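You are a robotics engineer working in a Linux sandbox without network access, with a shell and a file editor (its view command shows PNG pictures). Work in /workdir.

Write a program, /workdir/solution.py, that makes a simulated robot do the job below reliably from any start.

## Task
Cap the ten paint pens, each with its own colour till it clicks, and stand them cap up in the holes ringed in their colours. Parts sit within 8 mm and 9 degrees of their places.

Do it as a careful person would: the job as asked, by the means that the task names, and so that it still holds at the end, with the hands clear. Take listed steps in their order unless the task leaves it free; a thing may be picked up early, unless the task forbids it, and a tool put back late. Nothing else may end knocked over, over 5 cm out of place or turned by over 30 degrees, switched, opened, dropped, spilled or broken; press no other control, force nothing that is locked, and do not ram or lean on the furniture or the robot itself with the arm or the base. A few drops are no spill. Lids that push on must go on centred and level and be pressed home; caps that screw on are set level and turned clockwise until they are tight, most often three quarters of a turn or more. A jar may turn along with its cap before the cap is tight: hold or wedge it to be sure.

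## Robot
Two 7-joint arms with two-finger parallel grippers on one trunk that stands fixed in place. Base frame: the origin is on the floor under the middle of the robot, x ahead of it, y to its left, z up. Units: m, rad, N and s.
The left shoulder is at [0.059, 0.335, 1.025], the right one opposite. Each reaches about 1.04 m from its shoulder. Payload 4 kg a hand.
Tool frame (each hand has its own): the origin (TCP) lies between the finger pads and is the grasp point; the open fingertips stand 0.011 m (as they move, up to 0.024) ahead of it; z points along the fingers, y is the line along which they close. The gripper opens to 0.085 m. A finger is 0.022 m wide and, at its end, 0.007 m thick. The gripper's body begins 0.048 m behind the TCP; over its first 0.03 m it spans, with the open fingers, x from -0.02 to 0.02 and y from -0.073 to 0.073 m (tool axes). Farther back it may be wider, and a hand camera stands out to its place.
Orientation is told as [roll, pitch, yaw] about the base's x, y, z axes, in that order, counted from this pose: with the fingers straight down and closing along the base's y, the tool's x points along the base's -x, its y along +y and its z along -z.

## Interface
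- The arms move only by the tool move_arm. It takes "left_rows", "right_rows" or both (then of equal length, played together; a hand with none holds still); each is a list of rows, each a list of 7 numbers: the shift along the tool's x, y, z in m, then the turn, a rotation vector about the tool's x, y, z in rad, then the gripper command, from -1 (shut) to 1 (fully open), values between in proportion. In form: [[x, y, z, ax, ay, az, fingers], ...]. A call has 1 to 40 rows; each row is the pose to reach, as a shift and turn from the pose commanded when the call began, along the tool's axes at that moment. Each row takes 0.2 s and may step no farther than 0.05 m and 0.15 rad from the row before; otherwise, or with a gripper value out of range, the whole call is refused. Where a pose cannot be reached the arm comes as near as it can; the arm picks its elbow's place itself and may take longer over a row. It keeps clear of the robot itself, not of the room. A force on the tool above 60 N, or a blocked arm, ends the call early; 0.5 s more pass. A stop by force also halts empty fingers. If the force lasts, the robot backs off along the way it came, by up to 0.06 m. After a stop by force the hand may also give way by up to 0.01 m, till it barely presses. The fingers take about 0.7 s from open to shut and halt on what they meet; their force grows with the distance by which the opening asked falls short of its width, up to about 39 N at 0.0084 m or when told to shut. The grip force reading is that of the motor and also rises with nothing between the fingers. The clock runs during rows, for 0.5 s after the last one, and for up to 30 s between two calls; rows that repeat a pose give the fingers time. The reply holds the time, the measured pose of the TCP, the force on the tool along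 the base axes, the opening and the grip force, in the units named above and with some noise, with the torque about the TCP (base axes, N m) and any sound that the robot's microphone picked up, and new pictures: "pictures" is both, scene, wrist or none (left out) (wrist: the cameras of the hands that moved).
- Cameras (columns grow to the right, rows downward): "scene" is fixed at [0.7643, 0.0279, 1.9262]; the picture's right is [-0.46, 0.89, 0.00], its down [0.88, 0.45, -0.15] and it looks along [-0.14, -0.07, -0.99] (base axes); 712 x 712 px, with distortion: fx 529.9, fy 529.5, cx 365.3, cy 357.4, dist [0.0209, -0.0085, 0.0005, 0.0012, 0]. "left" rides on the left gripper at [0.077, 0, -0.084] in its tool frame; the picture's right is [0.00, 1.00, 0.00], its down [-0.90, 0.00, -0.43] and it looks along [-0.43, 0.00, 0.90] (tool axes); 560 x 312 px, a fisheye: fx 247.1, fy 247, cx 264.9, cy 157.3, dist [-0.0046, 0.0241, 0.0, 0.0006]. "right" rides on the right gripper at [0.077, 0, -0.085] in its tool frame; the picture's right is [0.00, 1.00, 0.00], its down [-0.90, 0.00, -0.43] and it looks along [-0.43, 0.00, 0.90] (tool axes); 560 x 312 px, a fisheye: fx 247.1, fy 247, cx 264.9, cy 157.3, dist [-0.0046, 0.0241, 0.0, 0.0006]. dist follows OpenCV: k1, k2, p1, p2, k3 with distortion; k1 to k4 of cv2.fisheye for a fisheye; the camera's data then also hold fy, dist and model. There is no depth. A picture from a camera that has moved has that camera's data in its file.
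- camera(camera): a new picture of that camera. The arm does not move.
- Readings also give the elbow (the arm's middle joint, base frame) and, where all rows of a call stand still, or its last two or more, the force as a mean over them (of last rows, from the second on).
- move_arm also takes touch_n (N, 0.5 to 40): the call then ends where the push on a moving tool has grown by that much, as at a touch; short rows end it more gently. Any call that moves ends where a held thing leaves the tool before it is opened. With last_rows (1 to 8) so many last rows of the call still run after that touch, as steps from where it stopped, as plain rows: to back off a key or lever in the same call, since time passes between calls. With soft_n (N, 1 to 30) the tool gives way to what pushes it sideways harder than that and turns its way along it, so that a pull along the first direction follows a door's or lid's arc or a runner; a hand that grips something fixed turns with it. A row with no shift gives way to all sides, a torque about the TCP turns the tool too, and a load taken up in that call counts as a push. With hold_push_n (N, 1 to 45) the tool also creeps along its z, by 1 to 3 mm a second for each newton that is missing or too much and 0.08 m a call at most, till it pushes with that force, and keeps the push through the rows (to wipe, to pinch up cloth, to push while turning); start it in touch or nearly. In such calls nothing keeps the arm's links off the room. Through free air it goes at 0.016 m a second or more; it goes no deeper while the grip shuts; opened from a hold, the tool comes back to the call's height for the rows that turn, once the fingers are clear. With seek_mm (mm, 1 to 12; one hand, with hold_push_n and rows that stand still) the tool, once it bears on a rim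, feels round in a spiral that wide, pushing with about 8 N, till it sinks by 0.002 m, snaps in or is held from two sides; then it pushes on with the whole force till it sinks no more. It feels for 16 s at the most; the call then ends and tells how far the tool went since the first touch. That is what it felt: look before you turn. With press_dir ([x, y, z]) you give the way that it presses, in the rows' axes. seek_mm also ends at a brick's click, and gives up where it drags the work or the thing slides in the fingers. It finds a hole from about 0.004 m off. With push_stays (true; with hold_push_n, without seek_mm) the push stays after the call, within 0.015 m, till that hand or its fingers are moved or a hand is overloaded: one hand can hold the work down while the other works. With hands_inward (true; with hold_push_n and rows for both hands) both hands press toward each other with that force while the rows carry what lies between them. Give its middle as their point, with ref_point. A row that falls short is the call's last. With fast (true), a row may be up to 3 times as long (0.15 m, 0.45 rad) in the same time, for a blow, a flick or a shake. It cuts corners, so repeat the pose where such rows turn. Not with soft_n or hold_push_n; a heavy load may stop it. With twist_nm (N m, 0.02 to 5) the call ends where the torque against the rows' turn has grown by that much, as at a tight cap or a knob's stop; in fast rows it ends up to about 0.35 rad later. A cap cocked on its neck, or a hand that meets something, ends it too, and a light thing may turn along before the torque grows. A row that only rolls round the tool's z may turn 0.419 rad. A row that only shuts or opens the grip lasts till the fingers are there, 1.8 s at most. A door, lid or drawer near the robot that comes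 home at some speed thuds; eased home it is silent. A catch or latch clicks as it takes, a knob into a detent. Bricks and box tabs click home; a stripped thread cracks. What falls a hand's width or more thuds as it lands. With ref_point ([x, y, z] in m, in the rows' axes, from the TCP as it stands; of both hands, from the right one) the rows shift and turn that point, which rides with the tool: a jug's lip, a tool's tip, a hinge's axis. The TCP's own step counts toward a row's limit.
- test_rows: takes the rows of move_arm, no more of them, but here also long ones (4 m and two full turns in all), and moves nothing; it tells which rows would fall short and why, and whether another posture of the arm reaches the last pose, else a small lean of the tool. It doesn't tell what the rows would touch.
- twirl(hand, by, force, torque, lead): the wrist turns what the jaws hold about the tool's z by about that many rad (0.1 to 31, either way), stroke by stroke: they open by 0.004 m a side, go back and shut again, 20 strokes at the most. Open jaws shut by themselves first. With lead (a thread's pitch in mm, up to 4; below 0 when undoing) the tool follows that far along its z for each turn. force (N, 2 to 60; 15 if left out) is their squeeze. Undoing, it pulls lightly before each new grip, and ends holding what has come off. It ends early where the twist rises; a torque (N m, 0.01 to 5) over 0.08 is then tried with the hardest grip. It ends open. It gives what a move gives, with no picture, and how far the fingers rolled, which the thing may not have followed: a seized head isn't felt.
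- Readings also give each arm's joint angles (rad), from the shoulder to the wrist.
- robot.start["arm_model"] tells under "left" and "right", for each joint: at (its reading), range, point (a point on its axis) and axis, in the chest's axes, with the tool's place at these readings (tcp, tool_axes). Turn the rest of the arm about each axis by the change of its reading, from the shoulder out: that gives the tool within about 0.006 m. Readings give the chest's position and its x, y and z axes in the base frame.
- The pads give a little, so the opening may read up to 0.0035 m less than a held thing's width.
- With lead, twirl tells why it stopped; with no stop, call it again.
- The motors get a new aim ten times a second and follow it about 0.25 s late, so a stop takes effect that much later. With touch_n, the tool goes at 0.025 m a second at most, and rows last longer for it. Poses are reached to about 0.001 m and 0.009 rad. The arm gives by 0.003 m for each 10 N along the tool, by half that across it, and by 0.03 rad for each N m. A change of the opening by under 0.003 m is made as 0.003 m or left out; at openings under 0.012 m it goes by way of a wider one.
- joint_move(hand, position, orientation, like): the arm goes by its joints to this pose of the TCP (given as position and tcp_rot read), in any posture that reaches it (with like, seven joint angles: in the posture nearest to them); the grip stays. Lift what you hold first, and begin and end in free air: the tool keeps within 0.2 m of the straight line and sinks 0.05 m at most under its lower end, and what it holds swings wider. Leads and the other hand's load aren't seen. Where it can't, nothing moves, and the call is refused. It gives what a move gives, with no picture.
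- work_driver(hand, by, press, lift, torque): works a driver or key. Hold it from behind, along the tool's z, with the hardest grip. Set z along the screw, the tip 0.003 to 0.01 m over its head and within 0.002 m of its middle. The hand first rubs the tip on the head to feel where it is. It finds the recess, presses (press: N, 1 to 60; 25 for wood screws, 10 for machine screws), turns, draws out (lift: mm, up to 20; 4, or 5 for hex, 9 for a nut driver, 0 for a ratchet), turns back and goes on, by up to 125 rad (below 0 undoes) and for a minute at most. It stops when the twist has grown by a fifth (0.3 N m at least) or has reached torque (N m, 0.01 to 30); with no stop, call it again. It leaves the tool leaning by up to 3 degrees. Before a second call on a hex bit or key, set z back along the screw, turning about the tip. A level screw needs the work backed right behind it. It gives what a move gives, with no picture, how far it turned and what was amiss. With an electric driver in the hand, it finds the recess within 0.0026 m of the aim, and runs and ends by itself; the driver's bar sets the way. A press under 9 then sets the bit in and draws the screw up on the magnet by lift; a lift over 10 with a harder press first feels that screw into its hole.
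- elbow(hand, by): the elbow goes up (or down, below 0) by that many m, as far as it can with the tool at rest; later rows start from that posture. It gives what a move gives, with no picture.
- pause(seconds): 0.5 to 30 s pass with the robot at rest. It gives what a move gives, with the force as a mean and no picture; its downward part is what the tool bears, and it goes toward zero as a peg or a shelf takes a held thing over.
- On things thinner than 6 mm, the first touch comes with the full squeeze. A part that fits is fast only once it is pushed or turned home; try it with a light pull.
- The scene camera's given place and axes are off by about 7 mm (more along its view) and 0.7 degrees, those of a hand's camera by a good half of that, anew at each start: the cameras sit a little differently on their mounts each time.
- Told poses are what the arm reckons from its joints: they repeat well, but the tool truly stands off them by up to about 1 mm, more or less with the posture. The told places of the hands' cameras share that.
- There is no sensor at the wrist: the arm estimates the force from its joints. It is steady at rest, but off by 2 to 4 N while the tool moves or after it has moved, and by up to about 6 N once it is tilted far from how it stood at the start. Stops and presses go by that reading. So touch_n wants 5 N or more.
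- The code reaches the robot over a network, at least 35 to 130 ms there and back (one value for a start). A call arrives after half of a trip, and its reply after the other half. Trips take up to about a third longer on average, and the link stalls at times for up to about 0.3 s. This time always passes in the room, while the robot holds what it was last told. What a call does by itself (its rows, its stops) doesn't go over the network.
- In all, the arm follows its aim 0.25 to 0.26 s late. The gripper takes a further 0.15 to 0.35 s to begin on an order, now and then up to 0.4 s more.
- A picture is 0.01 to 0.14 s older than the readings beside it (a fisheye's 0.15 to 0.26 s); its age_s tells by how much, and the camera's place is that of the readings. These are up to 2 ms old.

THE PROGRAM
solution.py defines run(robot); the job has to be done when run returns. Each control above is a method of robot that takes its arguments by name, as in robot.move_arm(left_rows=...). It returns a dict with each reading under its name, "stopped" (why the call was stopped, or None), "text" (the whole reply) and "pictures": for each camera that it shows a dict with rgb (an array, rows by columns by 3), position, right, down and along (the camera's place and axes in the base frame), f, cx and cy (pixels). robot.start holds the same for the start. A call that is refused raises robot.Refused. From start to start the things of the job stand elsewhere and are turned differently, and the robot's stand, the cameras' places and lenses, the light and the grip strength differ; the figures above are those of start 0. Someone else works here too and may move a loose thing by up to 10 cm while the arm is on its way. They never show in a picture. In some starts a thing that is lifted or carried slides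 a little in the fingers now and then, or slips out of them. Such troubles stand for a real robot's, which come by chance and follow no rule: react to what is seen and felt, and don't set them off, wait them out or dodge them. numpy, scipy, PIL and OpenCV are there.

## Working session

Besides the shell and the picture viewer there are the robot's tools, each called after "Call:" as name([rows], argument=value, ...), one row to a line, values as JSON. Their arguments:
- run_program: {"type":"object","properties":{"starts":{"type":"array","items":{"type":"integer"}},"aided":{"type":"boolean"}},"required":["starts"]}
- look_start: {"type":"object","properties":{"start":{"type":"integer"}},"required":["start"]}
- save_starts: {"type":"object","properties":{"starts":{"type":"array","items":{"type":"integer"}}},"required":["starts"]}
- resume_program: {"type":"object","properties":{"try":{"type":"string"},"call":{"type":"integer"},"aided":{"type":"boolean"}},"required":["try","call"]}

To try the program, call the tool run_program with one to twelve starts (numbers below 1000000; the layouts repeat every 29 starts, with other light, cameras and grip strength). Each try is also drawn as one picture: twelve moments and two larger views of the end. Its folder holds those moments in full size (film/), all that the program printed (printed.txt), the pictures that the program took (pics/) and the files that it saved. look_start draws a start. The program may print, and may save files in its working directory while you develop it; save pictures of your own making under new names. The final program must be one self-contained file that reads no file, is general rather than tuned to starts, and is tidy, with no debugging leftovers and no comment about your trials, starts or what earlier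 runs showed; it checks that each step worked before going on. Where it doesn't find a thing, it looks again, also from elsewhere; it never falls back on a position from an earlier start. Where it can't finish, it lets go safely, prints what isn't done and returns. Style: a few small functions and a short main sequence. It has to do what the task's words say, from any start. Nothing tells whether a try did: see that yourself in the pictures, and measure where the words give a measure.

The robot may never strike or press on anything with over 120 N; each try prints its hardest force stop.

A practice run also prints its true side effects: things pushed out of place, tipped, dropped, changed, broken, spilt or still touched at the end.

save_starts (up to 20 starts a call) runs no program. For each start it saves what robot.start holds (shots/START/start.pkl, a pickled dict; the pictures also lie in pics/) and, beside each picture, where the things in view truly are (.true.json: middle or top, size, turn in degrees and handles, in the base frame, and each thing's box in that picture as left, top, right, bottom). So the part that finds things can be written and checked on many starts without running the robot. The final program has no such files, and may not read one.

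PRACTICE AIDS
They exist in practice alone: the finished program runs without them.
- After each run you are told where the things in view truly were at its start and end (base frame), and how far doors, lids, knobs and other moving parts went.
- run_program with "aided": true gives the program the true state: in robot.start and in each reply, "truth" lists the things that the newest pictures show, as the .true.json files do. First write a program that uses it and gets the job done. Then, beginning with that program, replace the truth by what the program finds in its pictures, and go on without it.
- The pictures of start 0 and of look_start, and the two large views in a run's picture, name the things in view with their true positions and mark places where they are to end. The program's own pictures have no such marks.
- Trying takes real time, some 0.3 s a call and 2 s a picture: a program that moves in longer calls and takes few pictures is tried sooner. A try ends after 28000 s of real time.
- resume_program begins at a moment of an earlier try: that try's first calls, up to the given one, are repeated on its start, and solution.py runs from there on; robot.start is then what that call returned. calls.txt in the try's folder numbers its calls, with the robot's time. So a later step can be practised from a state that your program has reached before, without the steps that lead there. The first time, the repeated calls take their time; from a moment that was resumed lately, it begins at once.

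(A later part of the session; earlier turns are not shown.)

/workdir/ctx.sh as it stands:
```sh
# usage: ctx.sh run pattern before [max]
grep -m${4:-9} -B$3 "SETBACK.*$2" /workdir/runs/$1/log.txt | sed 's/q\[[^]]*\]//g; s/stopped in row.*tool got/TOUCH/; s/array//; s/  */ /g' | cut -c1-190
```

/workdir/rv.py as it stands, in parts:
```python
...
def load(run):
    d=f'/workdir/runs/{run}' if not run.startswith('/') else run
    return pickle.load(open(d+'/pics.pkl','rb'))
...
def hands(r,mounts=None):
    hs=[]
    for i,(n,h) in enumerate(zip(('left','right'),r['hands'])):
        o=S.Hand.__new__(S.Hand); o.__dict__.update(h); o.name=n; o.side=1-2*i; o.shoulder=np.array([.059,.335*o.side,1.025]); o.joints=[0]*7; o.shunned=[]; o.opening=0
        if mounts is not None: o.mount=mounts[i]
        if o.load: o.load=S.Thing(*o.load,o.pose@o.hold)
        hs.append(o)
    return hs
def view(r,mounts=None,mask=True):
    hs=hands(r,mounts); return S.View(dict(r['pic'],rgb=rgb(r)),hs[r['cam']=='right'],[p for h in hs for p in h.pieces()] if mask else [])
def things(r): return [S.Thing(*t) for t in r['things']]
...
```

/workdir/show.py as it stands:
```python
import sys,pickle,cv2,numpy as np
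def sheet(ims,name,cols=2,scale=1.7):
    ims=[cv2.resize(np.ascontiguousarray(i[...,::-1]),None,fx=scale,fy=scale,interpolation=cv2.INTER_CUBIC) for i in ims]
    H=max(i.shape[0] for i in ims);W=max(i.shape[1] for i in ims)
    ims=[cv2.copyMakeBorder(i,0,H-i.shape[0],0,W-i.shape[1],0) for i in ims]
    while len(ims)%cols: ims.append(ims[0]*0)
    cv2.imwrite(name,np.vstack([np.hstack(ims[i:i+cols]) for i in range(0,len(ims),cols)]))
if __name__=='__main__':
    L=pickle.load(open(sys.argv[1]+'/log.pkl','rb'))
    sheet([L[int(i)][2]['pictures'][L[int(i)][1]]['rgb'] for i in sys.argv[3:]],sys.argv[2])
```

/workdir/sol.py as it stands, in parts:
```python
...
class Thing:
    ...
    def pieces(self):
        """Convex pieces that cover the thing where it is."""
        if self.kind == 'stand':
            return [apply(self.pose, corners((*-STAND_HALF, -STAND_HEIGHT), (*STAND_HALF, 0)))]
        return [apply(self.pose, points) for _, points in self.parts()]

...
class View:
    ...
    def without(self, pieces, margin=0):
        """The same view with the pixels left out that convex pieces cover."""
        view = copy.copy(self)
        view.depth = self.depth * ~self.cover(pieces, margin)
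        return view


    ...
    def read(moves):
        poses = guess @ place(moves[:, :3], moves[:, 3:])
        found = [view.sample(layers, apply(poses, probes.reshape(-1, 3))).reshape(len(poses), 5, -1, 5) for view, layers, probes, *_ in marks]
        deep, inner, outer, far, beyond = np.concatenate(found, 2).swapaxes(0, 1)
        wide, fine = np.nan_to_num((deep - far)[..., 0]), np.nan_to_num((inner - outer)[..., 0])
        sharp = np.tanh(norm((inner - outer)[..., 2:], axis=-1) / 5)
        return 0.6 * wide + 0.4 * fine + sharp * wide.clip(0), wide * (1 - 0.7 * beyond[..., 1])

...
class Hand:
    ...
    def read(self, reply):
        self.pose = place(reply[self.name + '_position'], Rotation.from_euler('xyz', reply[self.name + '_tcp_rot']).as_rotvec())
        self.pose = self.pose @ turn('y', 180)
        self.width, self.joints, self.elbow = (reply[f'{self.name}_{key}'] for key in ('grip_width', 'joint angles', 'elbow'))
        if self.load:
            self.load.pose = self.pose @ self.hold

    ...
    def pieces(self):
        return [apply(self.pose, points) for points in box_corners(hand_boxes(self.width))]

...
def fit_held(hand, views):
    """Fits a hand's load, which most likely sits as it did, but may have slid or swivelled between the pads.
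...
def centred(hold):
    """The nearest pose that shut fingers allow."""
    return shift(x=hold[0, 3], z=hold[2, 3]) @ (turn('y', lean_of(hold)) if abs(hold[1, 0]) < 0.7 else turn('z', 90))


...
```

```bash
cd /workdir && cat presses.py; python3 presses.py 016 | tail -100 | cut -c1-170; cat probe1.py probe2.py | head -80
```

```text
import re,sys,glob
import numpy as np
for run in sys.argv[1:]:
  for f in sorted(glob.glob(f'runs/{run}*/log.txt')):
    L=open(f).read().split('\n'); col=''
    for i,l in enumerate(L):
        if 'FINISH_PEN' in l: col=l.split()[-1]
        if 'PRESS_CAP' in l:
            j=i+1; seg=[]
            while j<len(L) and not re.search(r' p\d+ (?!UNWIND)[A-Z_]{4,}',L[j]): seg.append(L[j]); j+=1
            holds={('cap' if ' cap ' in x else 'pen'):re.sub(r' +',' ',re.sub(r'array|[()]','',x.split('->')[1])) for x in seg if ' hold ' in x}
            if not holds: continue
            ev=''.join('T' if 'touch_n' in x and 'stopped' in x else 't' if 'touch_n' in x else '' for x in seg)
            ev+=' snap' if any('snap' in x for x in seg) else ' NO'
            end=[x.split()[-1] for x in seg if 'pushed' in x]
            print(f[5:-8].replace('_start',':'),col[:4],ev,*end,'| cap',holds.get('cap','').replace('match ',''),'| pen',holds.get('pen','').replace('match ',''))
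016:30 gree T snap -4.1 | cap  [ -0.4 19.2 -179.2] 0.94 true [-1.3, 18.5, -0.1], 105, 106 | pen  [11.1 16.8 0.3] 0.62 true [12.6, 15.6, 0.4], 105, 105
016:30 blac T snap -2.8 | cap  [-1.1 22.9 88.7] 0.46 true None | pen  [10.1 15.6 -4.7] 0.42 true [11.6, 16.6, 0.6], 60, 60
016:30 pink T snap -3.6 | cap  [ -13.4 22.3 -169. ] 0.76 true None | pen  [13. 13.2 -7. ] 0.54 true [13.5, 13.9, -0.4], 120, 120
016:30 red T snap -3.4 | cap  [ -0.5 18.9 -177.7] 0.92 true [-1.3, 18.4, 0.1], 105, 107 | pen  [10.7 16.6 -1.1] 0.56 true [13.3, 15.3, 0. ], 104, 104
016:30 oran T snap -4.4 | cap  [ 0.7 16.8 1.9] 0.91 true [-0.6, 18.2, -0.1], 91, 89 | pen  [12.1 20.7 -9.7] 0.68 true [12.2, 18.6, -0.4], 90, 91
016:30 brow T snap -3.2 | cap  [ 0. 17.1 6.2] 0.88 true None | pen  [-3.8 15.9 0.3] 0.48 true [-3.1, 13.7, 0.1], 75, 75
016:30 yell T snap -3.8 | cap  [ 1.1 21.3 -177.4] 0.91 true [ 0.7, 20.1, -0. ], 120, 120 | pen  [ 10.3 19.8 -22.6] 0.76 true [10.4, 20.4, -0.1], 120, 120
016:30 blue T snap -4.8 | cap  [ 1.7 17.2 0.4] 0.95 true None | pen  [12.2 15.4 -0. ] 0.63 true [12. , 16.3, 0.2], 90, 89
016:30 teal T snap -4.6 | cap  [ 0. 19.9 -0.9] 0.95 true [-0.1, 18.3, 0. ], 90, 91 | pen  [11.7 16.8 -1.9] 0.60 true [12.5, 18. , 0.2], 91, 90
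016:36 gree T snap -8.3 | cap  [-1.4 18.7 0.8] 0.96 true [-0.9, 19.2, -0.9], 75, 74 | pen  [11.7 17.7 -0.2] 0.68 true [12.5, 16.3, 0.1], 75, 75
016:36 brow T snap -6.5 | cap  [ -0. 19.4 -179.2] 0.81 true None | pen  [-4.1 16. 1.5] 0.53 true [-3.2, 13. , 0.4], 105, 104
016:36 blac T snap -7.7 | cap  [-0.8 24.9 86.2] 0.46 true None | pen  [ 11.6 16.5 -10.9] 0.47 true [15.2, 18.1, -0.4], 60, 60
016:36 pink T snap -5.9 | cap  [-0.2 25. 87.3] 0.92 true None | pen  [11.2 15. 0.1] 0.62 true [13.5, 15.3, -0.7], 45, 45
016:36 purp T snap -2.2 | cap  [ 11. 25.8 -26.6] 0.97 true None | pen  [45.6 15.1 0.2] 0.65 true [45.8, 15.6, -0.1], 104, 104
016:36 red T snap -7.3 | cap  [-0.8 20. 3.8] 0.95 true [ 0.1, 20.8, -0.4], 75, 73 | pen  [10.9 18. -1.5] 0.65 true [12.2, 15.9, -0.8], 75, 75
016:36 oran T snap -4.4 | cap  [ -0.1 20.5 -179.9] 0.91 true [ 0.3, 19.4, -0.7], 120, 120 | pen  [ 12.1 23.7 -18.7] 0.70 true [13.6, 22.1, -0.1], 120, 120
016:36 teal T snap -7.2 | cap  [ -0.9 18.2 -175.1] 0.84 true [-1.8, 19.7, -0.2], 105, 105 | pen  [-3. 15.4 1.1] 0.51 true [-2.7, 14. , 0.1], 105, 104
016:36 blue T snap -9.5 | cap  [-13.3 19.6 177.1] 0.96 true None | pen  [12.4 15. -1. ] 0.71 true [13.2, 15.9, 0.2], 105, 105
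016:36 yell T snap -4.0 | cap  [ 11.7 19.9 -179.1] 0.85 true [11.6, 17.6, -0.1], 121, 121 | pen  [ 11.2 26.5 -24.6] 0.82 true [12.7, 28.1, 0.2], 120, 120
016:39 gree T snap -5.8 | cap  [-1. 18.5 9. ] 0.96 true [ 0.1, 19.4, -0.3], 60, 58 | pen  [12.2 18. -2. ] 0.73 true [13.1, 16.4, 1.4], 60, 60
016:39 pink T snap -2.3 | cap  [ 3. 21.1 0.1] 0.97 true None | pen  [10.7 16.9 -6.2] 0.65 true [12.3, 16.7, 0.1], 75, 75
016:39 blac T snap -3.5 | cap  [-1.6 20.5 2.9] 0.86 true None | pen  [ 7.7 24.2 -39.3] 0.48 true [ 8.2, 26.5, 0.1], 90, 90
016:39 teal T snap -3.2 | cap  [-2.1 20.9 2. ] 0.98 true [-1.3, 18.6, 0.9], 75, 75 | pen  [11.7 17.6 -6. ] 0.62 true [13.5, 17.7, 0.1], 75, 75
016:39 purp T snap -4.1 | cap  [ -1.2 19.6 -173.6] 0.92 true None | pen  [11.8 18.3 -1.3] 0.59 true [12.8, 16.7, -0.9], 120, 120
016:39 yell T snap -6.7 | cap  [-1.5 20.7 4.3] 0.98 true [-0.5, 18.7, 0.3], 60, 60 | pen  [-2.7 16.7 0.4] 0.79 true [-1.6, 16.5, -0.6], 60, 60
016:39 brow T snap -3.8 | cap  [ -1.2 22. 179.1] 0.85 true None | pen  [-2.5 16.2 0.2] 0.63 true [-0.7, 14. , -0.2], 105, 105
016:39 oran T snap -6.0 | cap  [-1.2 17.7 0.3] 0.95 true [-0.8, 18.5, -0.9], 90, 89 | pen  [ 10.8 24.9 -18. ] 0.71 true [11.6, 22.6, 0.2], 90, 90
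016:39 red T snap -6.2 | cap  [-1.5 18.6 -0.3] 0.92 true [-1.5, 19.2, 0.4], 75, 74 | pen  [10.9 17.7 -2.1] 0.66 true [12.4, 15.2, 0.7], 75, 75
016:39 blue T snap -4.8 | cap  [ -0.6 19.2 176.1] 0.94 true None | pen  [12. 17.5 -5.2] 0.78 true [11.9, 16.9, -0.6], 120, 120
016:40 gree T snap -4.2 | cap  [-0.3 19.2 0.6] 0.98 true [ 0.2, 18.4, -0.2], 75, 75 | pen  [12.3 15.9 -0.1] 0.68 true [13.1, 15.6, 0.7], 75, 75
016:40 blac T snap -3.3 | cap  [-1.2 17.3 4.3] 0.73 true None | pen  [ 9.1 23.8 -22.5] 0.49 true [10.2, 23.1, -0.1], 90, 90
016:40 oran TTT snap -15.3 | cap  [ 0.4 21.1 81.4] 0.44 true [-0.9, 24.4, -0.3], 60, 58 | pen  [ 11.8 17.6 -10.2] 0.58 true [13.2, 17.3, 0.3], 60, 60
016:40 purp T snap -2.8 | cap  [ -0.5 20.3 -179.6] 0.97 true None | pen  [11.3 18.1 1. ] 0.51 true [12.6, 17.9, -0.8], 106, 105
016:40 blue T snap -4.1 | cap  [ 0.5 19. -3.9] 0.98 true None | pen  [10.8 17.2 -0.2] 0.64 true [11.8, 16. , -0.3], 90, 90
016:40 teal T snap -4.0 | cap  [ -0.2 21.4 -178.4] 0.81 true [-0.4, 20.3, 0.8], 105, 105 | pen  [12.2 18.7 -0.1] 0.72 true [13.1, 18.1, 0.8], 105, 105
016:40 yell T snap -3.0 | cap  [-3.9 20.4 0.4] 0.99 true [-3.7, 20.1, 0.9], 75, 75 | pen  [-3.8 15.4 0.1] 0.73 true [-2.5, 14.7, 0.2], 74, 75
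016:40 pink T snap -4.5 | cap  [ -10.5 17.5 -174. ] 0.73 true None | pen  [11.7 16.1 0.1] 0.68 true [11.4, 15.9, 0.2], 120, 120
016:40 red T snap -3.7 | cap  [ 0.4 21.8 1.3] 0.97 true [ 0.9, 20.9, -0.9], 75, 75 | pen  [11.8 16.7 -1. ] 0.70 true [12.7, 15.4, 0.8], 75, 75
016:40 brow T snap -3.4 | cap  [ -0.8 19.7 -177.2] 0.85 true None | pen  [12.4 19.2 -9.4] 0.49 true [13.6, 19.5, -0.7], 120, 120
016:42 gree TT snap -11.1 | cap  [-0.1 22.4 83.4] 0.56 true [-1.5, 23.9, -0. ], 60, 60 | pen  [10.3 16.2 -0.5] 0.54 true [11.4, 16.1, 0. ], 60, 60
016:42 blac T snap -4.9 | cap  [ -1.1 19.2 179.7] 0.76 true None | pen  [-47.3 14.8 179.8] 0.59 true [-46.1, 13.8, -0.7], 105, 105
016:42 teal T snap -4.1 | cap  [-7.1 18.8 -3. ] 0.99 true [-7.1, 18.8, -0.6], 90, 90 | pen  [12. 15. -0.6] 0.61 true [12.7, 15.9, 0.2], 90, 90
016:42 pink T snap -3.5 | cap  [-0.1 20.9 2.5] 0.98 true None | pen  [12. 15.1 -0.1] 0.58 true [12.7, 15.8, -1. ], 90, 90
016:42 oran T snap -4.4 | cap  [-1.4 24.5 87.3] 0.46 true [-1. , 23.8, -0. ], 61, 60 | pen  [11.5 15.4 -2. ] 0.58 true [11.9, 15.6, 0.2], 60, 60
016:42 brow T snap -2.4 | cap  [-1.5 21.1 88. ] 0.56 true None | pen  [ 9.7 19. -16.2] 0.52 true [11.5, 19.1, -0.1], 60, 60
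016:42 purp T snap -3.9 | cap  [ 1.8 19.1 -178.5] 0.97 true None | pen  [11.2 15.5 -0.1] 0.61 true [12.5, 14.6, 0.5], 105, 105
016:42 blue T snap -4.6 | cap  [ -2.1 20.9 -174.4] 0.93 true None | pen  [12. 14.4 -0.8] 0.75 true [12.5, 15.4, 0.6], 120, 120
016:42 yell T NO 27.3 | cap  [ 0.1 25.6 56.2] 0.91 true [-0.4, 25.9, -0.4], 105, 75 | pen  [43.6 15.1 0.7] 0.55 true [44.6, 15.5, 0.3], 75, 75
016:42 yell T NO 30.2 | cap  [-0.1 25.4 56.4] 0.95 true [-0.1, 25.6, -0.4], 135, 45 | pen  [43.6 15.4 0.5] 0.72 true [44.4, 14.9, -0.1], 46, 45
016:42 red T snap -4.2 | cap  [ 1.3 17.2 -177.6] 0.83 true [ 0.3, 17.9, 0.2], 74, 76 | pen  [10.5 11.4 19.4] 0.53 true [12.2, 11. , 0.5], 75, 75
016:42 yell  NO | cap  [ -0. 24.4 -93.4] 0.64 true [-0.1, 24.6, -0.1], 135, 137 | pen  [11.9 17.4 0.9] 0.57 true [12.9, 17.8, -0.1], 135, 134
016:42 yell  NO | cap  [ 1.1 32.4 -112.7] 0.40 true [ 0.3, 24.9, 0.2], 119, 139 | pen  [12.4 12.2 0.8] 0.67 true [13.7, 18. , 0.4], 127, 120
016:42 yell  NO | cap  [ 1.4 21.7 -94.9] 0.67 true [ 0.6, 23.6, -0.3], 135, 135 | pen  [13.9 1.5 14.4] 0.47 true [12.1, 16.9, -0.1], 135, 127
016:42 yell  NO | cap  [ 1.3 22.2 -95.2] 0.41 true [ 0. , 24.1, -0.9], 123, 120 | pen  [11.5 14.7 4.5] 0.51 true [12.1, 17.4, 0.4], 131, 129
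016:42 yell  NO | cap  [ 0.1 23.7 -94. ] 0.59 true [ 0.7, 24.2, -0.3], 137, 135 | pen  [15.8 1.8 7.5] 0.46 true [13. , 17.6, -0.1], 140, 134
016:42 yell  NO | cap  [ -0.5 24.1 -90.3] 0.64 true [ 0.3, 25.3, 0. ], 120, 120 | pen  [-1.4 13.1 4. ] 0.49 true [-2.2, 15.9, 0.4], 119, 117
016:42 yell  NO | cap  [ 0.7 24. -91.6] 0.79 true [ 0.9, 25. , -0. ], 105, 105 | pen  [-3. 11. -9.5] 0.54 true [-0.4, 12.7, -0. ], 137, 118
016:42 yell  NO | cap  [ 1.5 24.7 -93.5] 0.68 true [ 1.9, 24.8, 0.3], 137, 133 | pen  [ -1.3 12.5 -32.1] 0.60 true [ 0.3, 10.2, -1.2], 143, 142
016:47 gree  NO | cap  [ 6.7 24.7 -79.3] 0.81 true [ 6.5, 25.2, -0.6], 118, 119 | pen  [14.1 14. 3. ] 0.49 true [13.8, 15.6, -0.5], 120, 117
016:47 gree  NO | cap  [ 6.9 24.7 -79.2] 0.72 true [ 6.1, 25.6, -0.3], 136, 135 | pen  [13.9 15.4 2.2] 0.53 true [13.5, 15.3, -0.2], 139, 136
016:47 oran T snap -3.3 | cap  [ -0.5 20.8 -179.6] 0.84 true [-1.2, 18.1, 0.2], 90, 91 | pen  [ 8.6 23.4 -36.8] 0.64 true [ 9.7, 23. , 0.3], 90, 90
016:47 blac T snap -3.8 | cap  [ -1.2 18.9 -178.7] 0.86 true None | pen  [ 12.8 22. -17.6] 0.71 true [13.3, 21.1, 0.6], 120, 120
016:47 pink TTt NO -23.0 | cap  [ 0.9 23.5 84.4] 0.73 true None | pen  [11.6 17. 0.3] 0.70 true [13.1, 15.6, 0.1], 60, 59
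016:47 pink TTT NO -19.6 | cap  [ 0.8 24.4 84.8] 0.70 true None | pen  [10.7 16.7 0.8] 0.73 true [13.3, 15.4, 0.3], 30, 30
016:47 pink TTT snap -23.1 | cap  [ 0.9 24.7 87.2] 0.98 true None | pen  [11.5 16.9 1. ] 0.66 true [12.9, 15. , -0.3], 60, 60
016:47 teal T snap -7.1 | cap  [-0.3 25.8 86. ] 0.69 true [-0.4, 24.5, 0.1], 45, 44 | pen  [11.6 17.6 1.4] 0.71 true [13.5, 15.9, -0.3], 45, 44
016:47 brow T snap -4.5 | cap  [-0.3 19.5 1.7] 0.86 true None | pen  [-2.7 16.5 -0.2] 0.49 true [-1.4, 15.4, 0.4], 75, 75
016:47 blue T snap -4.3 | cap  [ 0.6 18.7 0.1] 0.93 true None | pen  [11.1 17.6 -0.1] 0.67 true [13.2, 15.4, -0.3], 75, 75
016:47 yell T snap -1.8 | cap  [ -3.9 20.4 -179.3] 0.69 true [-2.4, 19.2, 0. ], 90, 89 | pen  [ 9.2 23.5 -37.2] 0.62 true [10.5, 23.9, -0.1], 90, 90
016:47 purp T snap -4.7 | cap  [-0.6 20.3 8.8] 0.95 true None | pen  [10.5 16. -1. ] 0.64 true [12.4, 15.6, 0.3], 75, 75
016:47 red T snap -4.1 | cap  [ -0.5 19.7 -176.5] 0.90 true [-0.8, 18.6, -0.7], 106, 106 | pen  [11.4 16.9 -0.1] 0.63 true [11.7, 16.7, -0.2], 105, 105
016:47 gree T NO 31.2 | cap  [ 1.6 22.1 79.4] 0.45 true [-0.5, 23.9, -0.6], 121, 60 | pen  [11.5 18.7 0.8] 0.54 true [13.9, 17.3, -0.1], 60, 60
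016:47 gree  NO | cap  [ 1.5 22.4 -100.8] 0.44 true [ 0.3, 24.4, -0.4], 131, 136 | pen  [13.2 16.3 2.2] 0.53 true [13.1, 17.5, 0.1], 136, 134
016:47 gree  NO | cap  [ 1.2 23. -102.3] 0.42 true [-0.5, 24.2, 0.5], 134, 135 | pen  [13.3 6.5 9.4] 0.41 true [12.8, 17.4, 1.3], 136, 133
016:47 gree  NO | cap  [ -0. 25.4 -95.1] 0.60 true [-0.5, 23.8, -0.1], 135, 135 | pen  [15.5 12.5 4.9] 0.49 true [13.6, 17.5, 0.8], 135, 132
016:47 gree  NO | cap  [ -0.1 25.1 -97.3] 0.64 true [-1.2, 24.5, -0.1], 106, 103 | pen  [14.1 11.3 4. ] 0.42 true [13.4, 18.1, 0.1], 113, 106
016:47 gree  NO | cap  [ -0.4 24.1 -94.9] 0.83 true [-0.2, 23.5, -0.1], 135, 135 | pen  [14.2 12.2 2.7] 0.58 true [12.7, 18.1, -0.6], 145, 136
016:47 gree  NO | cap  [ 3.4 22.2 -99.7] 0.49 true [-0.2, 24.4, -0.3], 135, 142 | pen  [-13.5 16.9 179.2] 0.62 true [-11.1, 16.9, -0.2], 135, 134
016:47 gree  NO | cap  [ 0.5 24. -97.5] 0.63 true [ 0.1, 25.2, -0. ], 129, 133 | pen  [ -14.2 14.1 -178.8] 0.45 true [-12.9, 17.9, -0.4], 140, 137
016:51 teal T snap -4.2 | cap  [-0.3 19.2 1.6] 0.93 true [ 0.2, 18.3, -0.3], 75, 74 | pen  [11.3 16.3 0.6] 0.69 true [13.3, 16.1, 0.2], 75, 75
016:51 blue T snap -3.4 | cap  [ -4.4 22.1 -145.1] 0.81 true None | pen  [12.9 15.9 0.8] 0.67 true [13.7, 15.9, 0.1], 120, 120
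016:51 blac T NO 31.2 | cap  [-0.8 20.3 -0.4] 0.79 true None | pen  [ 9. 21.3 -27.3] 0.52 true [10.2, 22. , 0.3], 90, 90
016:51 blac T snap -7.3 | cap  [ -0.7 19.8 -178.9] 0.71 true None | pen  [ 11.3 22. -27.6] 0.64 true [10.8, 22.2, 0.6], 120, 120
016:51 gree T snap -4.8 | cap  [ -0.4 19.4 180. ] 0.71 true [-0.7, 20. , -0.3], 75, 75 | pen  [11.9 15.8 -0.4] 0.70 true [12.3, 14.4, -0.4], 75, 75
016:51 red T snap -2.5 | cap  [ -0.6 19. -173.9] 0.96 true [-0.6, 18.9, -0.6], 105, 106 | pen  [12.2 17.4 0.4] 0.53 true [13.2, 16.7, 0.1], 105, 105
016:51 brow T snap -3.0 | cap  [-0.3 17. 0.1] 0.85 true None | pen  [ 11.2 23.7 -23.4] 0.59 true [12.3, 23.3, -0.4], 105, 105
016:51 oran T snap -5.0 | cap  [ 2.7 19.6 178.1] 0.97 true [ 3.7, 20.3, 0.1], 119, 119 | pen  [ 11.5 20. -21.5] 0.69 true [11.3, 19.6, 0. ], 119, 120
016:51 yell T snap -4.7 | cap  [-0.5 19.6 -0. ] 0.98 true [ 0.4, 17.8, 0.2], 75, 75 | pen  [-4.5 16.8 2.1] 0.75 true [-3.4, 17.3, 0.1], 74, 73
016:51 purp T snap -2.7 | cap  [ -8.9 20.1 -171.5] 0.83 true None | pen  [12.9 14.5 -0.2] 0.46 true [13.4, 14.1, -0.3], 120, 120
016:51 pink T snap -5.5 | cap  [ 15.8 19.3 178.5] 0.84 true None | pen  [13.6 14.4 0.1] 0.71 true [13.7, 15. , -0.2], 105, 105
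016:57 gree T snap -8.0 | cap  [ 0.9 21.2 164.1] 0.80 true [ 0.9, 20.4, -0. ], 31, 31 | pen  [22.6 5.3 22.4] 0.53 true [24.4, 5. , -0. ], 31, 31
016:57 pink T snap -3.5 | cap  [ 0. 18.5 -179.4] 0.79 true None | pen  [12.3 16.3 0.1] 0.68 true [13.2, 15.7, -0.6], 105, 105
016:57 teal T snap -4.3 | cap  [ -0.9 19.6 179. ] 0.92 true [-1.3, 19.7, 0.6], 105, 105 | pen  [13.6 17.1 -0.8] 0.68 true [13.7, 16.9, -0.3], 105, 105
016:57 blue T snap -2.6 | cap  [ 7.2 20.2 166.9] 0.96 true None | pen  [12.1 16.3 0.2] 0.69 true [13.3, 15.3, 0. ], 105, 105
016:57 blac T snap -2.5 | cap  [ 0.5 18.1 3. ] 0.83 true None | pen  [ 8.4 24.4 -33.2] 0.49 true [ 9.9, 24.3, 0.9], 90, 90
016:57 purp T snap -4.0 | cap  [ 4.8 19.7 -178.6] 0.91 true None | pen  [11.8 17.1 0.6] 0.54 true [13.2, 18.1, -0.7], 105, 105
016:57 red T snap -3.7 | cap  [ -0.7 21.8 -179.2] 0.94 true [-1.3, 21.6, 0.8], 105, 106 | pen  [11.6 15.5 -0.8] 0.58 true [12.7, 16.2, -0. ], 105, 105
016:57 brow T snap -3.2 | cap  [-12.6 16.2 -13.7] 0.86 true None | pen  [-4.5 15.1 0.6] 0.61 true [-2.7, 15.5, 0.3], 90, 90
016:57 oran T snap -6.6 | cap  [ -1.7 18.6 -178.9] 0.93 true [-1.9, 18.4, -0.6], 121, 121 | pen  [ 10.9 24.4 -27.5] 0.70 true [10.3, 23.8, -0.6], 120, 120
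016:57 yell T snap -4.5 | cap  [-0.7 18.2 -0. ] 0.98 true [-0.1, 18.4, 1.1], 75, 75 | pen  [-4.3 13.8 0.2] 0.66 true [-3.4, 13.7, 0.5], 75, 75
def probe(robot):
    job = Job(robot); job.prepare()
    for _ in range(3):
        attempt(job.finish_pen, min([c for c in PAINTS if c not in job.table.stood], key=job.difficulty), tries=3)
def probe(robot):
    job = Job(robot); rig = job.rig; L, R = rig.hands
    def show(tag, r):
        for h in rig.hands: h.read(r)
        say(tag, 't', r['time'], r['stopped'], [(h.name, P(h.pose), np.array(r[h.name + '_joint angles']).round(2).tolist(), r[h.name + '_elbow']) for h in rig.hands])
    def rows(h, poses): return np.c_[steps(inv(h.pose) @ poses), np.zeros(len(poses))].tolist()
    t = time.time(); r = robot.test_rows(left_rows=rows(L, L.legs([shift(z=.03) @ L.pose])[0])); say('ok', r, time.time() - t)
    r = robot.test_rows(left_rows=rows(L, (shift(x=np.linspace(.1, .7, 7)) @ L.pose)), right_rows=rows(R, shift(x=np.linspace(.01, .07, 7)) @ R.pose)); say('far', r)
    r = robot.test_rows(left_rows=rows(L, (shift(y=np.linspace(-.1, -.35, 4)) @ L.pose))); say('cross', r)
    for h in rig.hands:
        t = time.time(); r = robot.elbow(hand=h.name, by=0.3); show('elbow', r); say(r['text'][:200], time.time() - t)
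    r = robot.elbow(hand='left', by=0.3); show('elbow again', r)
    job.travel({})
    for h in rig.hands:
        pose = aim((0.6, 0.4 * h.side, 1.12), 0)
        t = time.time()
        r = robot.joint_move(hand=h.name, position=pose[:3, 3].tolist(), orientation=Rotation.from_matrix((pose @ turn('y', 180))[:3, :3]).as_euler('xyz').tolist(), like=[0, .5, 0, 1.4, 0, 1.2, 0])
        show('joint', r); say(r['text'][:200], time.time() - t)
    r = robot.joint_move(hand='left', position=[.6, .4, 1.12], orientation=[0, 0, np.pi], like=[0, .5, 0, 1.4, 3, -1.2, -3]); show('flipped', r)
    r = robot.joint_move(hand='left', position=[.6, .4, 1.12], orientation=[0, 0, np.pi], like=[0, .5, 0, 1.4, 0, 1.2, 0]); show('back', r)
    say(robot.start['arm_model']['left'])
```

```bash
cd /workdir && bash ctx.sh 016_start36 "missed its hole" 9 2; bash ctx.sh 016_start30 "missed its hole" 22 1;  sed 's/array//; s/  */ /g; s/q\[[^]]*\]//g; s/stopped in row.*tool got/TOUCH/' runs/016_start30/log.txt | awk '$2>=1088.1 && $2<=1102' | cut -c1-190
```

```text
 2430 817.6 c414 p107 mv 3 l* p[ 652.7 94.6 1063.3] w31.9 F[ 5. -3.8 0.5] 
 2430 817.6 c414 p107 STAND_PEN right
 2431 817.6 c415 p107 ROUTE 5 crowding 0.0
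 2439 822.2 c416 p107 mv 17 l* p[629.4 59.5 989.2] w31.9 F[ 3.5 -2.9 0.6] r* p[ 676.9 -80.9 1050.8] w16.4 F[ 0.1 -1.2 -1.8] 
 2444 822.2 c418 p109 hold right capped pen [-15.2 71.4 75.4] -> [-15.9 68.2 71.2] match 0.56 true (([-14.7, 70.4, -0.8]), 0, 4)
 2444 822.2 c418 p109 recheck stand [696.8 -41.7 801. 98.9 -0.1] match 0.91 err [-0.2 -1.7 -1. ] moved 0.5
 2451 826.7 c419 p109 mv 9 r* p[674.7 -84.5 946.7] w16.4 F[ 0.9 -0.2 -0.1] 
 2455 828.3 c420 p109 mv 2 {'touch_n': 7} TOUCH l p[629.1 59.5 989.5] w31.9 F[ 4.8 -0.9 -0.2] r* p[675.2 -84.7 937.2] w16.4 F[-0.4 -1.3 1.1] 
 2459 829.7 c421 p109 mv 3 r* p[ 673.9 -84.7 1067.2] w16.4 F[-0.6 -1.2 -1.3] 
 2459 829.7 c421 p109 SETBACK the orange capped pen missed its hole
 2459 829.7 c421 p109 FINISH_PEN orange
 2459 829.7 c421 p109 STAND_PEN right
 2468 833.5 c423 p109 mv 13 l* p[649.6 90. 961.3] w31.9 F[ 6.8 -2.2 0.7] r* p[ 673. -78.5 1047. ] w16.4 F[ 1.3 -2.4 0. ] 
 2473 833.5 c425 p111 hold right capped pen [-15.9 68.2 71.2] -> [-14.7 67.3 71. ] match 0.56 true (([-15.6, 69.7, -1. ]), 5, 0)
 2474 833.5 c425 p111 recheck stand [697. -42. 801. 99. -0.1] match 0.91 err [ 0. -2. -1.] moved 0.3
 2480 837.3 c426 p111 mv 6 r* p[671.6 -77.4 946.2] w16.4 F[-0.3 -2.1 0. ] 
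 2484 839.0 c427 p111 mv 2 {'touch_n': 7} TOUCH l p[649.6 90. 961.3] w31.9 F[ 6.8 -1.9 2. ] r* p[672.4 -77.1 937.1] w16.4 F[ 1.1 -1.5 1. ] 
 2489 840.6 c428 p111 mv 3 r* p[ 671.9 -77.8 1067.4] w16.4 F[-1.7 -1.9 0.2] 
 2489 840.6 c428 p111 SETBACK the orange capped pen missed its hole
 2942 1053.2 c601 p156 grip right teal capped pen cost 0.6 [ -13.9 24.7 -146.8] tilt 26 open 21.3
 2944 1055.3 c602 p156 mv 4 r* p[ 733. -124.5 811.9] w20.8 F[2. 0.4 0.6] 
 2947 1056.9 c603 p156 mv 1 {'touch_n': 8} l p[ 611.5 419.4 1000.1] w0.0 F[ 0.4 -1.4 0.5] r* p[ 735.1 -114. 791.7] w20.8 F[ 1.1 -0.7 1.8] 
 2950 1058.2 c604 p156 mv 1 r* p[ 735. -114.1 791.7] w16.4 F[ 1. -0.9 1.9] 
 2954 1059.7 c605 p156 mv 4 r* p[ 732.9 -140.8 866. ] w16.4 F[0.5 0.6 1.2] 
 2954 1059.7 c605 p156 HAND_OVER right 
 2963 1064.0 c607 p156 mv 16 l* p[ 647.1 171. 1044.4] w44.4 F[ 0.6 -0.3 0.1] r* p[ 625. -44.4 1018.2] w16.4 F[4.2 1.2 0.9] 
 2971 1064.0 c609 p158 hold right capped pen [ -13.7 24.3 -147. ] -> [ -17.4 34.3 -146.9] match 0.45 true (([-30.6, 37.2, -0.7]), 111, 75)
 2971 1064.0 c609 p158 meet cost 0.2 roll 90 [-32.7 61.7 55. ] pen [ 632.2 -7. 1012.6 60.1 15. ]
 2975 1068.0 c610 p158 mv 6 l* p[ 657.5 85.5 1059.1] w44.4 F[1.4 0.2 0. ] 
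 2977 1069.0 c611 p158 mv 2 l* p[ 658.7 53. 1035.1] w44.4 F[ 1.8 -1.8 -0.2] 
 2982 1071.1 c612 p158 mv 1 l* p[ 659.1 53.5 1036.7] w15.2 F[2.8 0.2 1.5] 
 2985 1072.4 c613 p158 mv 1 r* p[ 625.1 -44.7 1018.6] w32.0 F[4.4 1.7 1.6] 
 2988 1073.7 c614 p158 mv 3 r* p[ 632.5 -105.3 1051.3] w32.0 F[5.2 0.9 1. ] 
 2988 1073.7 c614 p158 STAND_PEN left
 2989 1073.7 c615 p158 ROUTE 5 crowding 0.0
 3004 1081.5 c616 p158 mv 34 l* p[ 654.6 -164. 1048.5] w15.2 F[1.7 0.3 0.7] r* p[ 587.8 -298.3 989.8] w32.0 F[2.3 1.6 1. ] 
 3009 1081.5 c618 p160 hold left capped pen [-32.8 63.5 55.2] -> [-32.6 63. 54.1] match 0.74 true (([-26.2, 53. , 0.1]), 180, 1)
 3009 1081.5 c618 p160 recheck stand [643.8 -64.3 801.5 -93.1 0.1] match 0.74 err [ 0.8 -0.3 -0.5] moved 0.8
 3013 1084.6 c619 p160 mv 6 l* p[ 651.8 -162.4 948. ] w15.2 F[ 0.8 -1.9 -1.5] 
 3017 1086.7 c620 p160 mv 2 {'touch_n': 7} TOUCH l* p[ 652.9 -162.5 928.7] w15.2 F[ 1.1 -1.6 -1.2] r p[ 587.9 -298.3 990. ] w32.0 F[2.3 1.8 0.7] 
 3021 1088.1 c621 p160 mv 3 l* p[ 651.9 -162.7 1059.5] w15.2 F[-0.3 -0.7 1. ] 
 3021 1088.1 c621 p160 SETBACK the teal capped pen missed its hole
 3021 1088.1 c621 p160 mv 3 l* p[ 651.9 -162.7 1059.5] w15.2 F[-0.3 -0.7 1. ] 
 3021 1088.1 c621 p160 SETBACK the teal capped pen missed its hole
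 3021 1088.1 c621 p160 FINISH_PEN teal
 3021 1088.1 c621 p160 STAND_PEN left
 3024 1090.3 c622 p160 mv ELBOW right [-0.6 0.5 -0.4 1.7 -0.8 0.9 1.8]
 3029 1093.3 c624 p160 mv 10 l* p[ 657.6 -159.3 1049. ] w15.2 F[ 1.2 -0.8 0.2]  r* p[ 566.2 -283. 990. ] w32.0 F[ 1.8 2. -0.1] 
 3033 1093.3 c626 p162 hold left capped pen [-32.6 63. 54.1] -> [-30.6 60.7 53.3] match 0.68 true (([-26. , 52.9, -0.2]), 179, 1)
 3033 1093.3 c626 p162 recheck stand [644.1 -63.7 801.5 -93.1 0.1] match 0.84 err [ 1.1 0.3 -0.5] moved 0.6
 3037 1096.4 c627 p162 mv 6 l* p[ 658. -156.7 944.4] w15.2 F[ 1.7 -1.4 -0.7] 
 3042 1098.8 c628 p162 mv 1 {'touch_n': 7} l* p[ 658.1 -156.2 901.1] w15.2 F[0.9 0.3 1.1]  r p[ 566.1 -283. 990. ] w32.0 F[1.8 1.9 0. ] 
 3044 1099.9 c629 p162 mv 1 l* p[ 658. -156.6 901.4] w25.6 F[ 1.2 -0.5 0.1] 
 3046 1101.2 c630 p162 mv 3 l* p[ 647.6 -122.2 950. ] w25.6 F[ 0.3 -0.1 0.2] 
 3049 1101.2 c632 p164 stood match 0.66 [ 0.4 -0.3 -7.4]
 3050 1101.2 c632 p164 FINISH_PEN purple
 3050 1101.2 c632 p164 GRASP left pen 
```

```bash
cd /workdir && cat > widths.py <<'E'
import re,glob,collections
import numpy as np
for f in sorted(glob.glob('runs/01[346]*/log.txt')):
    L=open(f).read().split('\n'); cap=[];pen=[]
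    for i,l in enumerate(L):
        m=re.search(r'STAND_PEN (\w)',l)
        if m:
            for x in L[i:i+4]:
                w=re.search(r' %s\* p\[[^]]*\] w([\d.]+)'%m.group(1),x)
                if w: cap.append(float(w.group(1))); break
        m=re.search(r'PRESS_CAP (\w)',l)
        if m:
            for x in L[i:i+4]:
                w=re.search(r' %s\* p\[[^]]*\] w([\d.]+)'%m.group(1),x)
                if w: pen.append(float(w.group(1))); break
    print(f[5:-8],'cap',dict(collections.Counter(cap)),'pen',dict(collections.Counter(pen)))
E
python3 widths.py; grep -h "mouth dark" runs/01[346]*/log.txt | sed 's/[][]/ /g' | awk '{l=$NF; if (l<0) l=-l; if (l>45 && l<135) print $7, $NF}' | sort -n | tr '\n' ';'
```

```text
013_start0 cap {16.0: 1, 16.8: 4, 16.4: 2} pen {14.8: 6, 15.2: 2}
013_start10 cap {16.9: 3} pen {14.8: 3, 15.1: 1}
013_start12 cap {16.6: 2, 16.3: 1, 16.0: 1} pen {14.7: 10, 15.4: 2}
013_start2 cap {16.7: 1} pen {14.8: 6}
013_start3 cap {16.8: 3, 16.0: 2, 16.4: 1} pen {14.8: 9, 15.2: 5}
013_start4 cap {16.8: 2, 16.0: 1, 16.4: 1} pen {14.8: 10, 15.2: 2}
013_start8 cap {16.4: 2, 16.7: 3, 16.1: 4} pen {14.9: 10, 15.2: 5}
013_start9 cap {16.8: 5, 16.0: 3, 16.4: 2} pen {14.8: 9, 15.2: 2}
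014_start12 cap {16.3: 3, 16.6: 5, 16.0: 1} pen {14.7: 10}
014_start14 cap {16.9: 5, 16.1: 3, 16.4: 2} pen {14.8: 9, 15.1: 1}
014_start16 cap {16.7: 8, 16.3: 2} pen {15.0: 9, 15.3: 1}
014_start17 cap {16.6: 4, 16.3: 4, 15.9: 2} pen {14.8: 9, 15.2: 1}
014_start2 cap {16.7: 9, 16.3: 1} pen {14.8: 11, 15.2: 2}
014_start21 cap {16.8: 7, 16.4: 1, 16.0: 2} pen {14.7: 8, 15.1: 2}
014_start3 cap {16.8: 10, 16.4: 1, 16.0: 1} pen {14.8: 10}
014_start8 cap {16.7: 8, 16.4: 2} pen {14.9: 10}
016_start30 cap {16.8: 7, 16.4: 1, 0.0: 1, 15.2: 2} pen {14.8: 10}
016_start34 cap {} pen {}
016_start35 cap {} pen {}
016_start36 cap {16.7: 6, 16.4: 5, 16.1: 1} pen {14.9: 12}
016_start39 cap {16.8: 9, 16.3: 1} pen {14.7: 10, 15.2: 1}
016_start40 cap {16.8: 5, 16.4: 2, 16.0: 3} pen {14.8: 11, 15.2: 1}
016_start42 cap {15.9: 2, 16.7: 5, 16.5: 2} pen {14.9: 22, 15.1: 3}
016_start44 cap {} pen {}
016_start47 cap {16.3: 1, 16.7: 7, 0.0: 1, 16.0: 1} pen {14.8: 18, 15.2: 9}
016_start51 cap {16.7: 4, 16.4: 3, 16.1: 3} pen {14.9: 12, 15.2: 1}
016_start52 cap {} pen {}
016_start57 cap {16.8: 8, 16.4: 2} pen {0.0: 2, 14.8: 10}
-0.83 88.8;-0.53 84.1;-0.45 88.5;-0.44 88.7;-0.43 -83.2;-0.43 88.5;-0.38 88.3;-0.36 88.4;-0.33 88.4;-0.31 90.1;-0.30 84.3;-0.28 88.7;-0.27 88.4;-0.25 88.1;-0.25 88.2;-0.25 88.3;-0.24 88.3;-0.24 88.4;-0.24 88.5;-0.22 88.5;-0.22 88.5;-0.19 88.2;-0.18 88.7;-0.17 88.3;-0.17 88.6;-0.16 88.6;-0.16 88.8;-0.15 83.3;-0.15 88.7;-0.14 88.7;-0.12 88.7;-0.11 88.7;-0.08 88.3;0.20 -89.7;0.20 -91.5;0.72 -91.7;0.84 83.6;1.38 -92.7;1.48 -92.6;1.58 56.1;
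```

```bash
cd /workdir && cat rv.py | head -60; OMP_NUM_THREADS=1 python3 rv.py 016_start36 107 108 109 110
```

```text
"""replay helpers for pics.pkl"""
import sys,pickle,cv2,numpy as np,types,glob
sys.path.insert(0,'/workdir')
import sol as S
from show import sheet
np.set_printoptions(suppress=True,precision=1,linewidth=200)
def load(run):
    d=f'/workdir/runs/{run}' if not run.startswith('/') else run
    return pickle.load(open(d+'/pics.pkl','rb'))
def rgb(r): return cv2.imdecode(r['pic']['rgb'],1)
def hands(r,mounts=None):
    hs=[]
    for i,(n,h) in enumerate(zip(('left','right'),r['hands'])):
        o=S.Hand.__new__(S.Hand); o.__dict__.update(h); o.name=n; o.side=1-2*i; o.shoulder=np.array([.059,.335*o.side,1.025]); o.joints=[0]*7; o.shunned=[]; o.opening=0
        if mounts is not None: o.mount=mounts[i]
        if o.load: o.load=S.Thing(*o.load,o.pose@o.hold)
        hs.append(o)
    return hs
def view(r,mounts=None,mask=True):
    hs=hands(r,mounts); return S.View(dict(r['pic'],rgb=rgb(r)),hs[r['cam']=='right'],[p for h in hs for p in h.pieces()] if mask else [])
def things(r): return [S.Thing(*t) for t in r['things']]
def draw(v,ths,scale=2,crop=None,gamma=.7,col=(255,255,0),pieces=()):
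    im=(255*(v.picture['rgb']/255.)**gamma).astype(np.uint8); im=cv2.resize(im,None,fx=scale,fy=scale,interpolation=cv2.INTER_CUBIC)
    for q in [S.apply(t.pose,p) for t in ths if t.pose is not None for _,p in t.parts()]+list(pieces):
        if S.apply(np.linalg.inv(v.pose),q)[:,2].min()>.005:
            e=v.pixels(S.outline(q,v.pose[:3,3],.002)[0])
            for u in (e+.5)*scale-.5:
                if 0<=u[0]<im.shape[1]-1 and 0<=u[1]<im.shape[0]-1: im[int(round(u[1])),int(round(u[0]))]=col
    if crop is not None:
        c,w,h=crop; c=v.pixels(np.array([c]))[0] if len(c)==3 else c
        im=cv2.getRectSubPix(im,(w*scale,h*scale),(float(c[0]*scale),float(c[1]*scale)))
    return im
if __name__=='__main__':
    L=load(sys.argv[1]); ims=[]
    for i in sys.argv[2:]:
        r=L[int(i)-1]; ims.append(draw(view(r,mask=False),things(r)))
    sheet(ims,'v/a.png',2,.85)
```

```bash
cd /workdir && OMP_NUM_THREADS=1 python3 rv.py 016_start36 108 109 110 111
```

```text
(no output)
```

View /workdir/v/a.png

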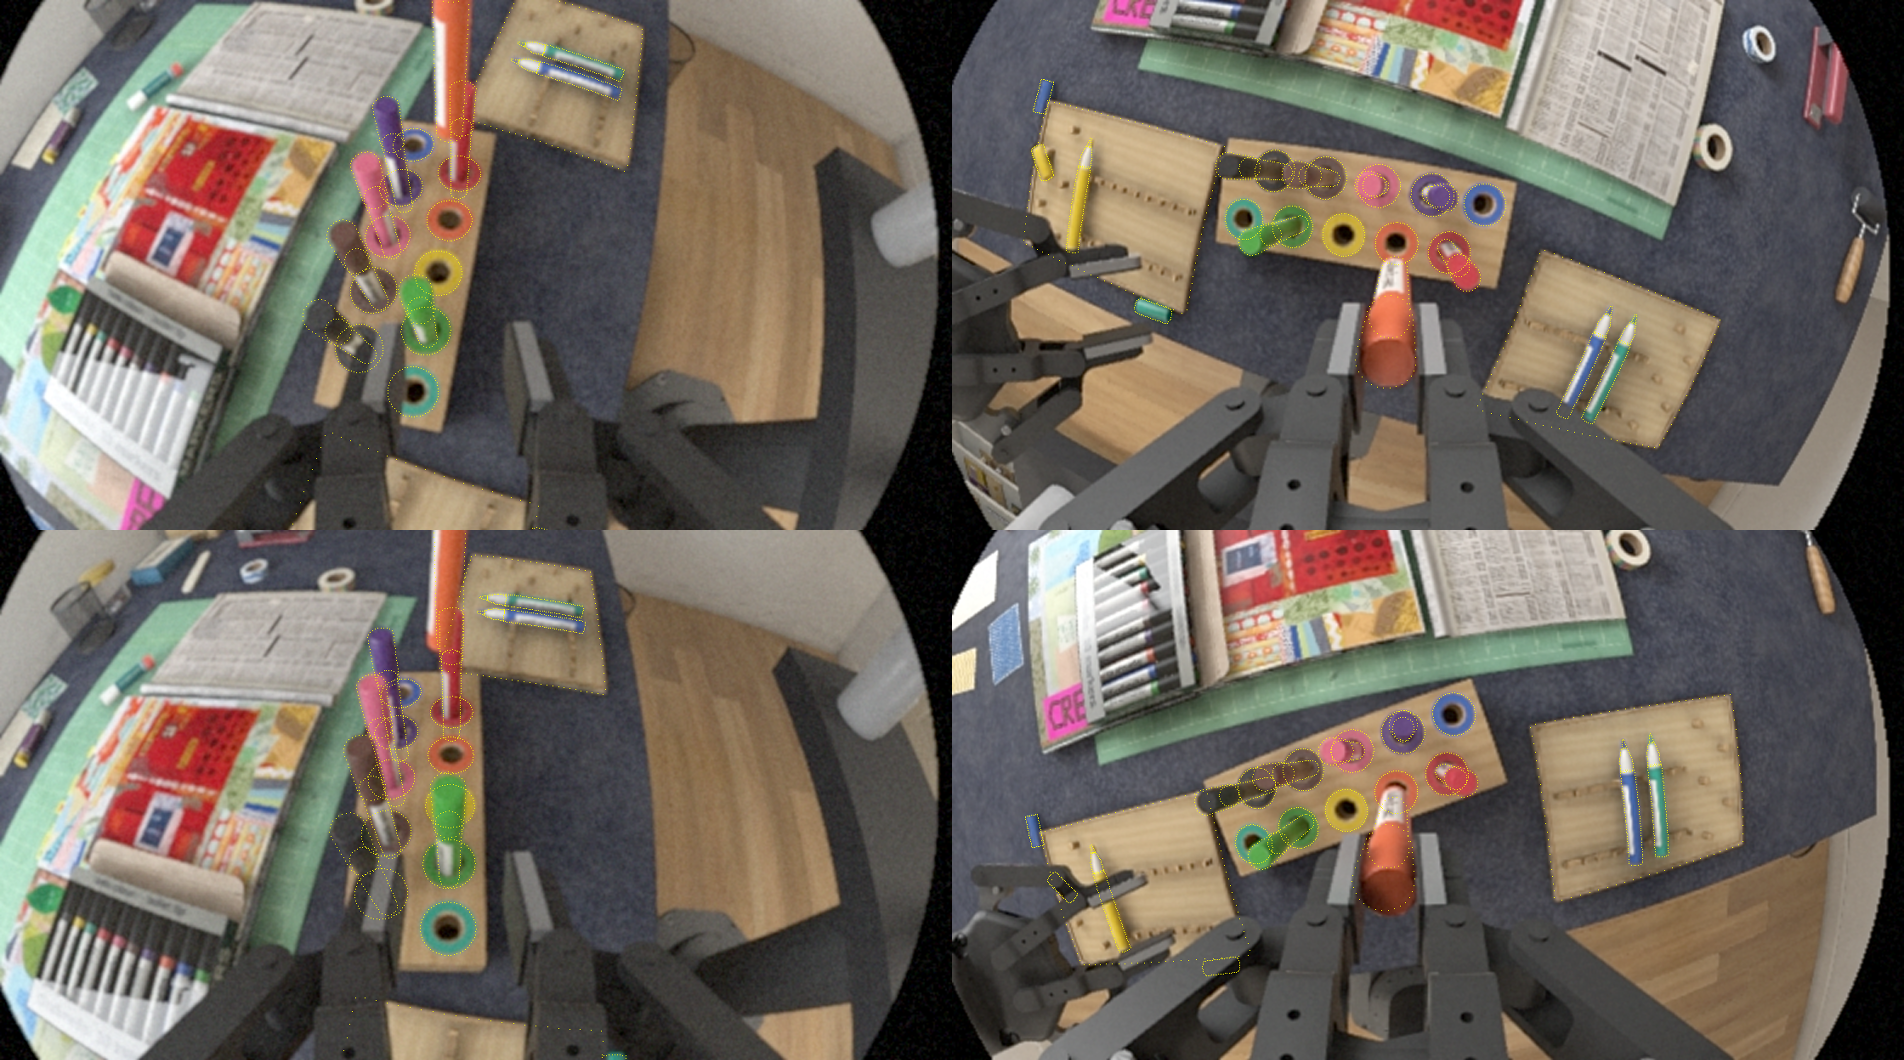

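```bash
cd /workdir && cat > t58.py <<'E'
import sys,glob
from rv import *
from multiprocessing import Pool
def one(run):
    L=load(run); out=[]
    for i,r in enumerate(L[:-1]):
        n=L[i+1]
        if r['tag']=='stand_pen' and n['tag']=='stand_pen' and r['cam']!=n['cam'] and any(h['load'] for h in r['hands']) and r['hands'][n['cam']=='right']['load']:
            hs=hands(r); h=hs[n['cam']=='right']
            t=[t for t in (r['truth'] or [])+(n['truth'] or []) if t['name']==h.load.colour+' paint pen']
            if not t: continue
            t=t[0]; vs=[view(r),view(n)]
            a=np.radians(t['yaw']); e=np.radians(t['tilt'])
            res=[]
            st=[p for th in things(r) if th.colour in r['stood'] for p in th.pieces()]
            for views in (vs,[v.without(st,1) for v in vs]):
                pose,m=S.fit_held(h,views); pose=h.pose@S.centred(np.linalg.inv(h.pose)@pose)
                res+=[1e3*np.linalg.norm(pose[:2,3]-np.array(t['centre'][:2])),m]
            prior=1e3*np.linalg.norm(h.load.pose[:2,3]-np.array(t['centre'][:2]))
            out.append((run,i+1,h.load.colour,len(r['stood']),prior,*res))
    return out
if __name__=='__main__':
    runs=[d[5:] for d in sorted(glob.glob('runs/016*'))+sorted(glob.glob('runs/014*')) if glob.glob(d+'/pics.pkl')]
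    with Pool(2) as p: R=sum(p.map(one,runs),[])
    A=np.array([r[4:] for r in R])
    print(len(A),'mean',A.mean(0).round(2).tolist(),'p90',np.percentile(A,90,axis=0).round(2).tolist(),'min',A.min(0).round(2).tolist())
    for r in R:
        if max(r[5],r[7])>1.9: print(*r[:4],np.round(r[4:],2).tolist())
E
time OMP_NUM_THREADS=1 python3 t58.py
```

```text
161 mean [0.81, 0.93, 0.59, 1.08, 0.58] p90 [1.3, 1.6, 0.74, 1.83, 0.74] min [0.09, 0.05, 0.35, 0.05, 0.34]
016_start39 73 purple 4 [1.47, 0.81, 0.62, 5.55, 0.57]
016_start39 111 orange 7 [1.56, 1.4, 0.51, 6.43, 0.52]
016_start40 139 brown 9 [0.62, 1.94, 0.47, 5.1, 0.43]
016_start42 75 orange 4 [0.54, 0.72, 0.58, 4.91, 0.46]
016_start47 61 pink 2 [0.44, 2.5, 0.62, 3.34, 0.61]
016_start47 163 purple 7 [0.59, 2.02, 0.56, 1.79, 0.58]
014_start12 142 brown 5 [0.59, 0.97, 0.51, 2.45, 0.55]
014_start16 31 orange 1 [0.85, 2.18, 0.56, 2.16, 0.56]
014_start16 53 purple 3 [0.76, 2.03, 0.74, 2.05, 0.74]
014_start16 77 green 5 [0.09, 2.06, 0.51, 2.3, 0.51]
014_start16 88 black 6 [1.06, 2.01, 0.56, 1.96, 0.56]
014_start16 122 teal 9 [1.77, 1.89, 0.57, 1.92, 0.58]
014_start21 79 purple 5 [0.77, 0.07, 0.62, 3.07, 0.56]
014_start8 66 brown 4 [0.83, 2.08, 0.43, 2.01, 0.54]
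real	1m45.597s
user	3m2.690s
sys	0m0.618s
```

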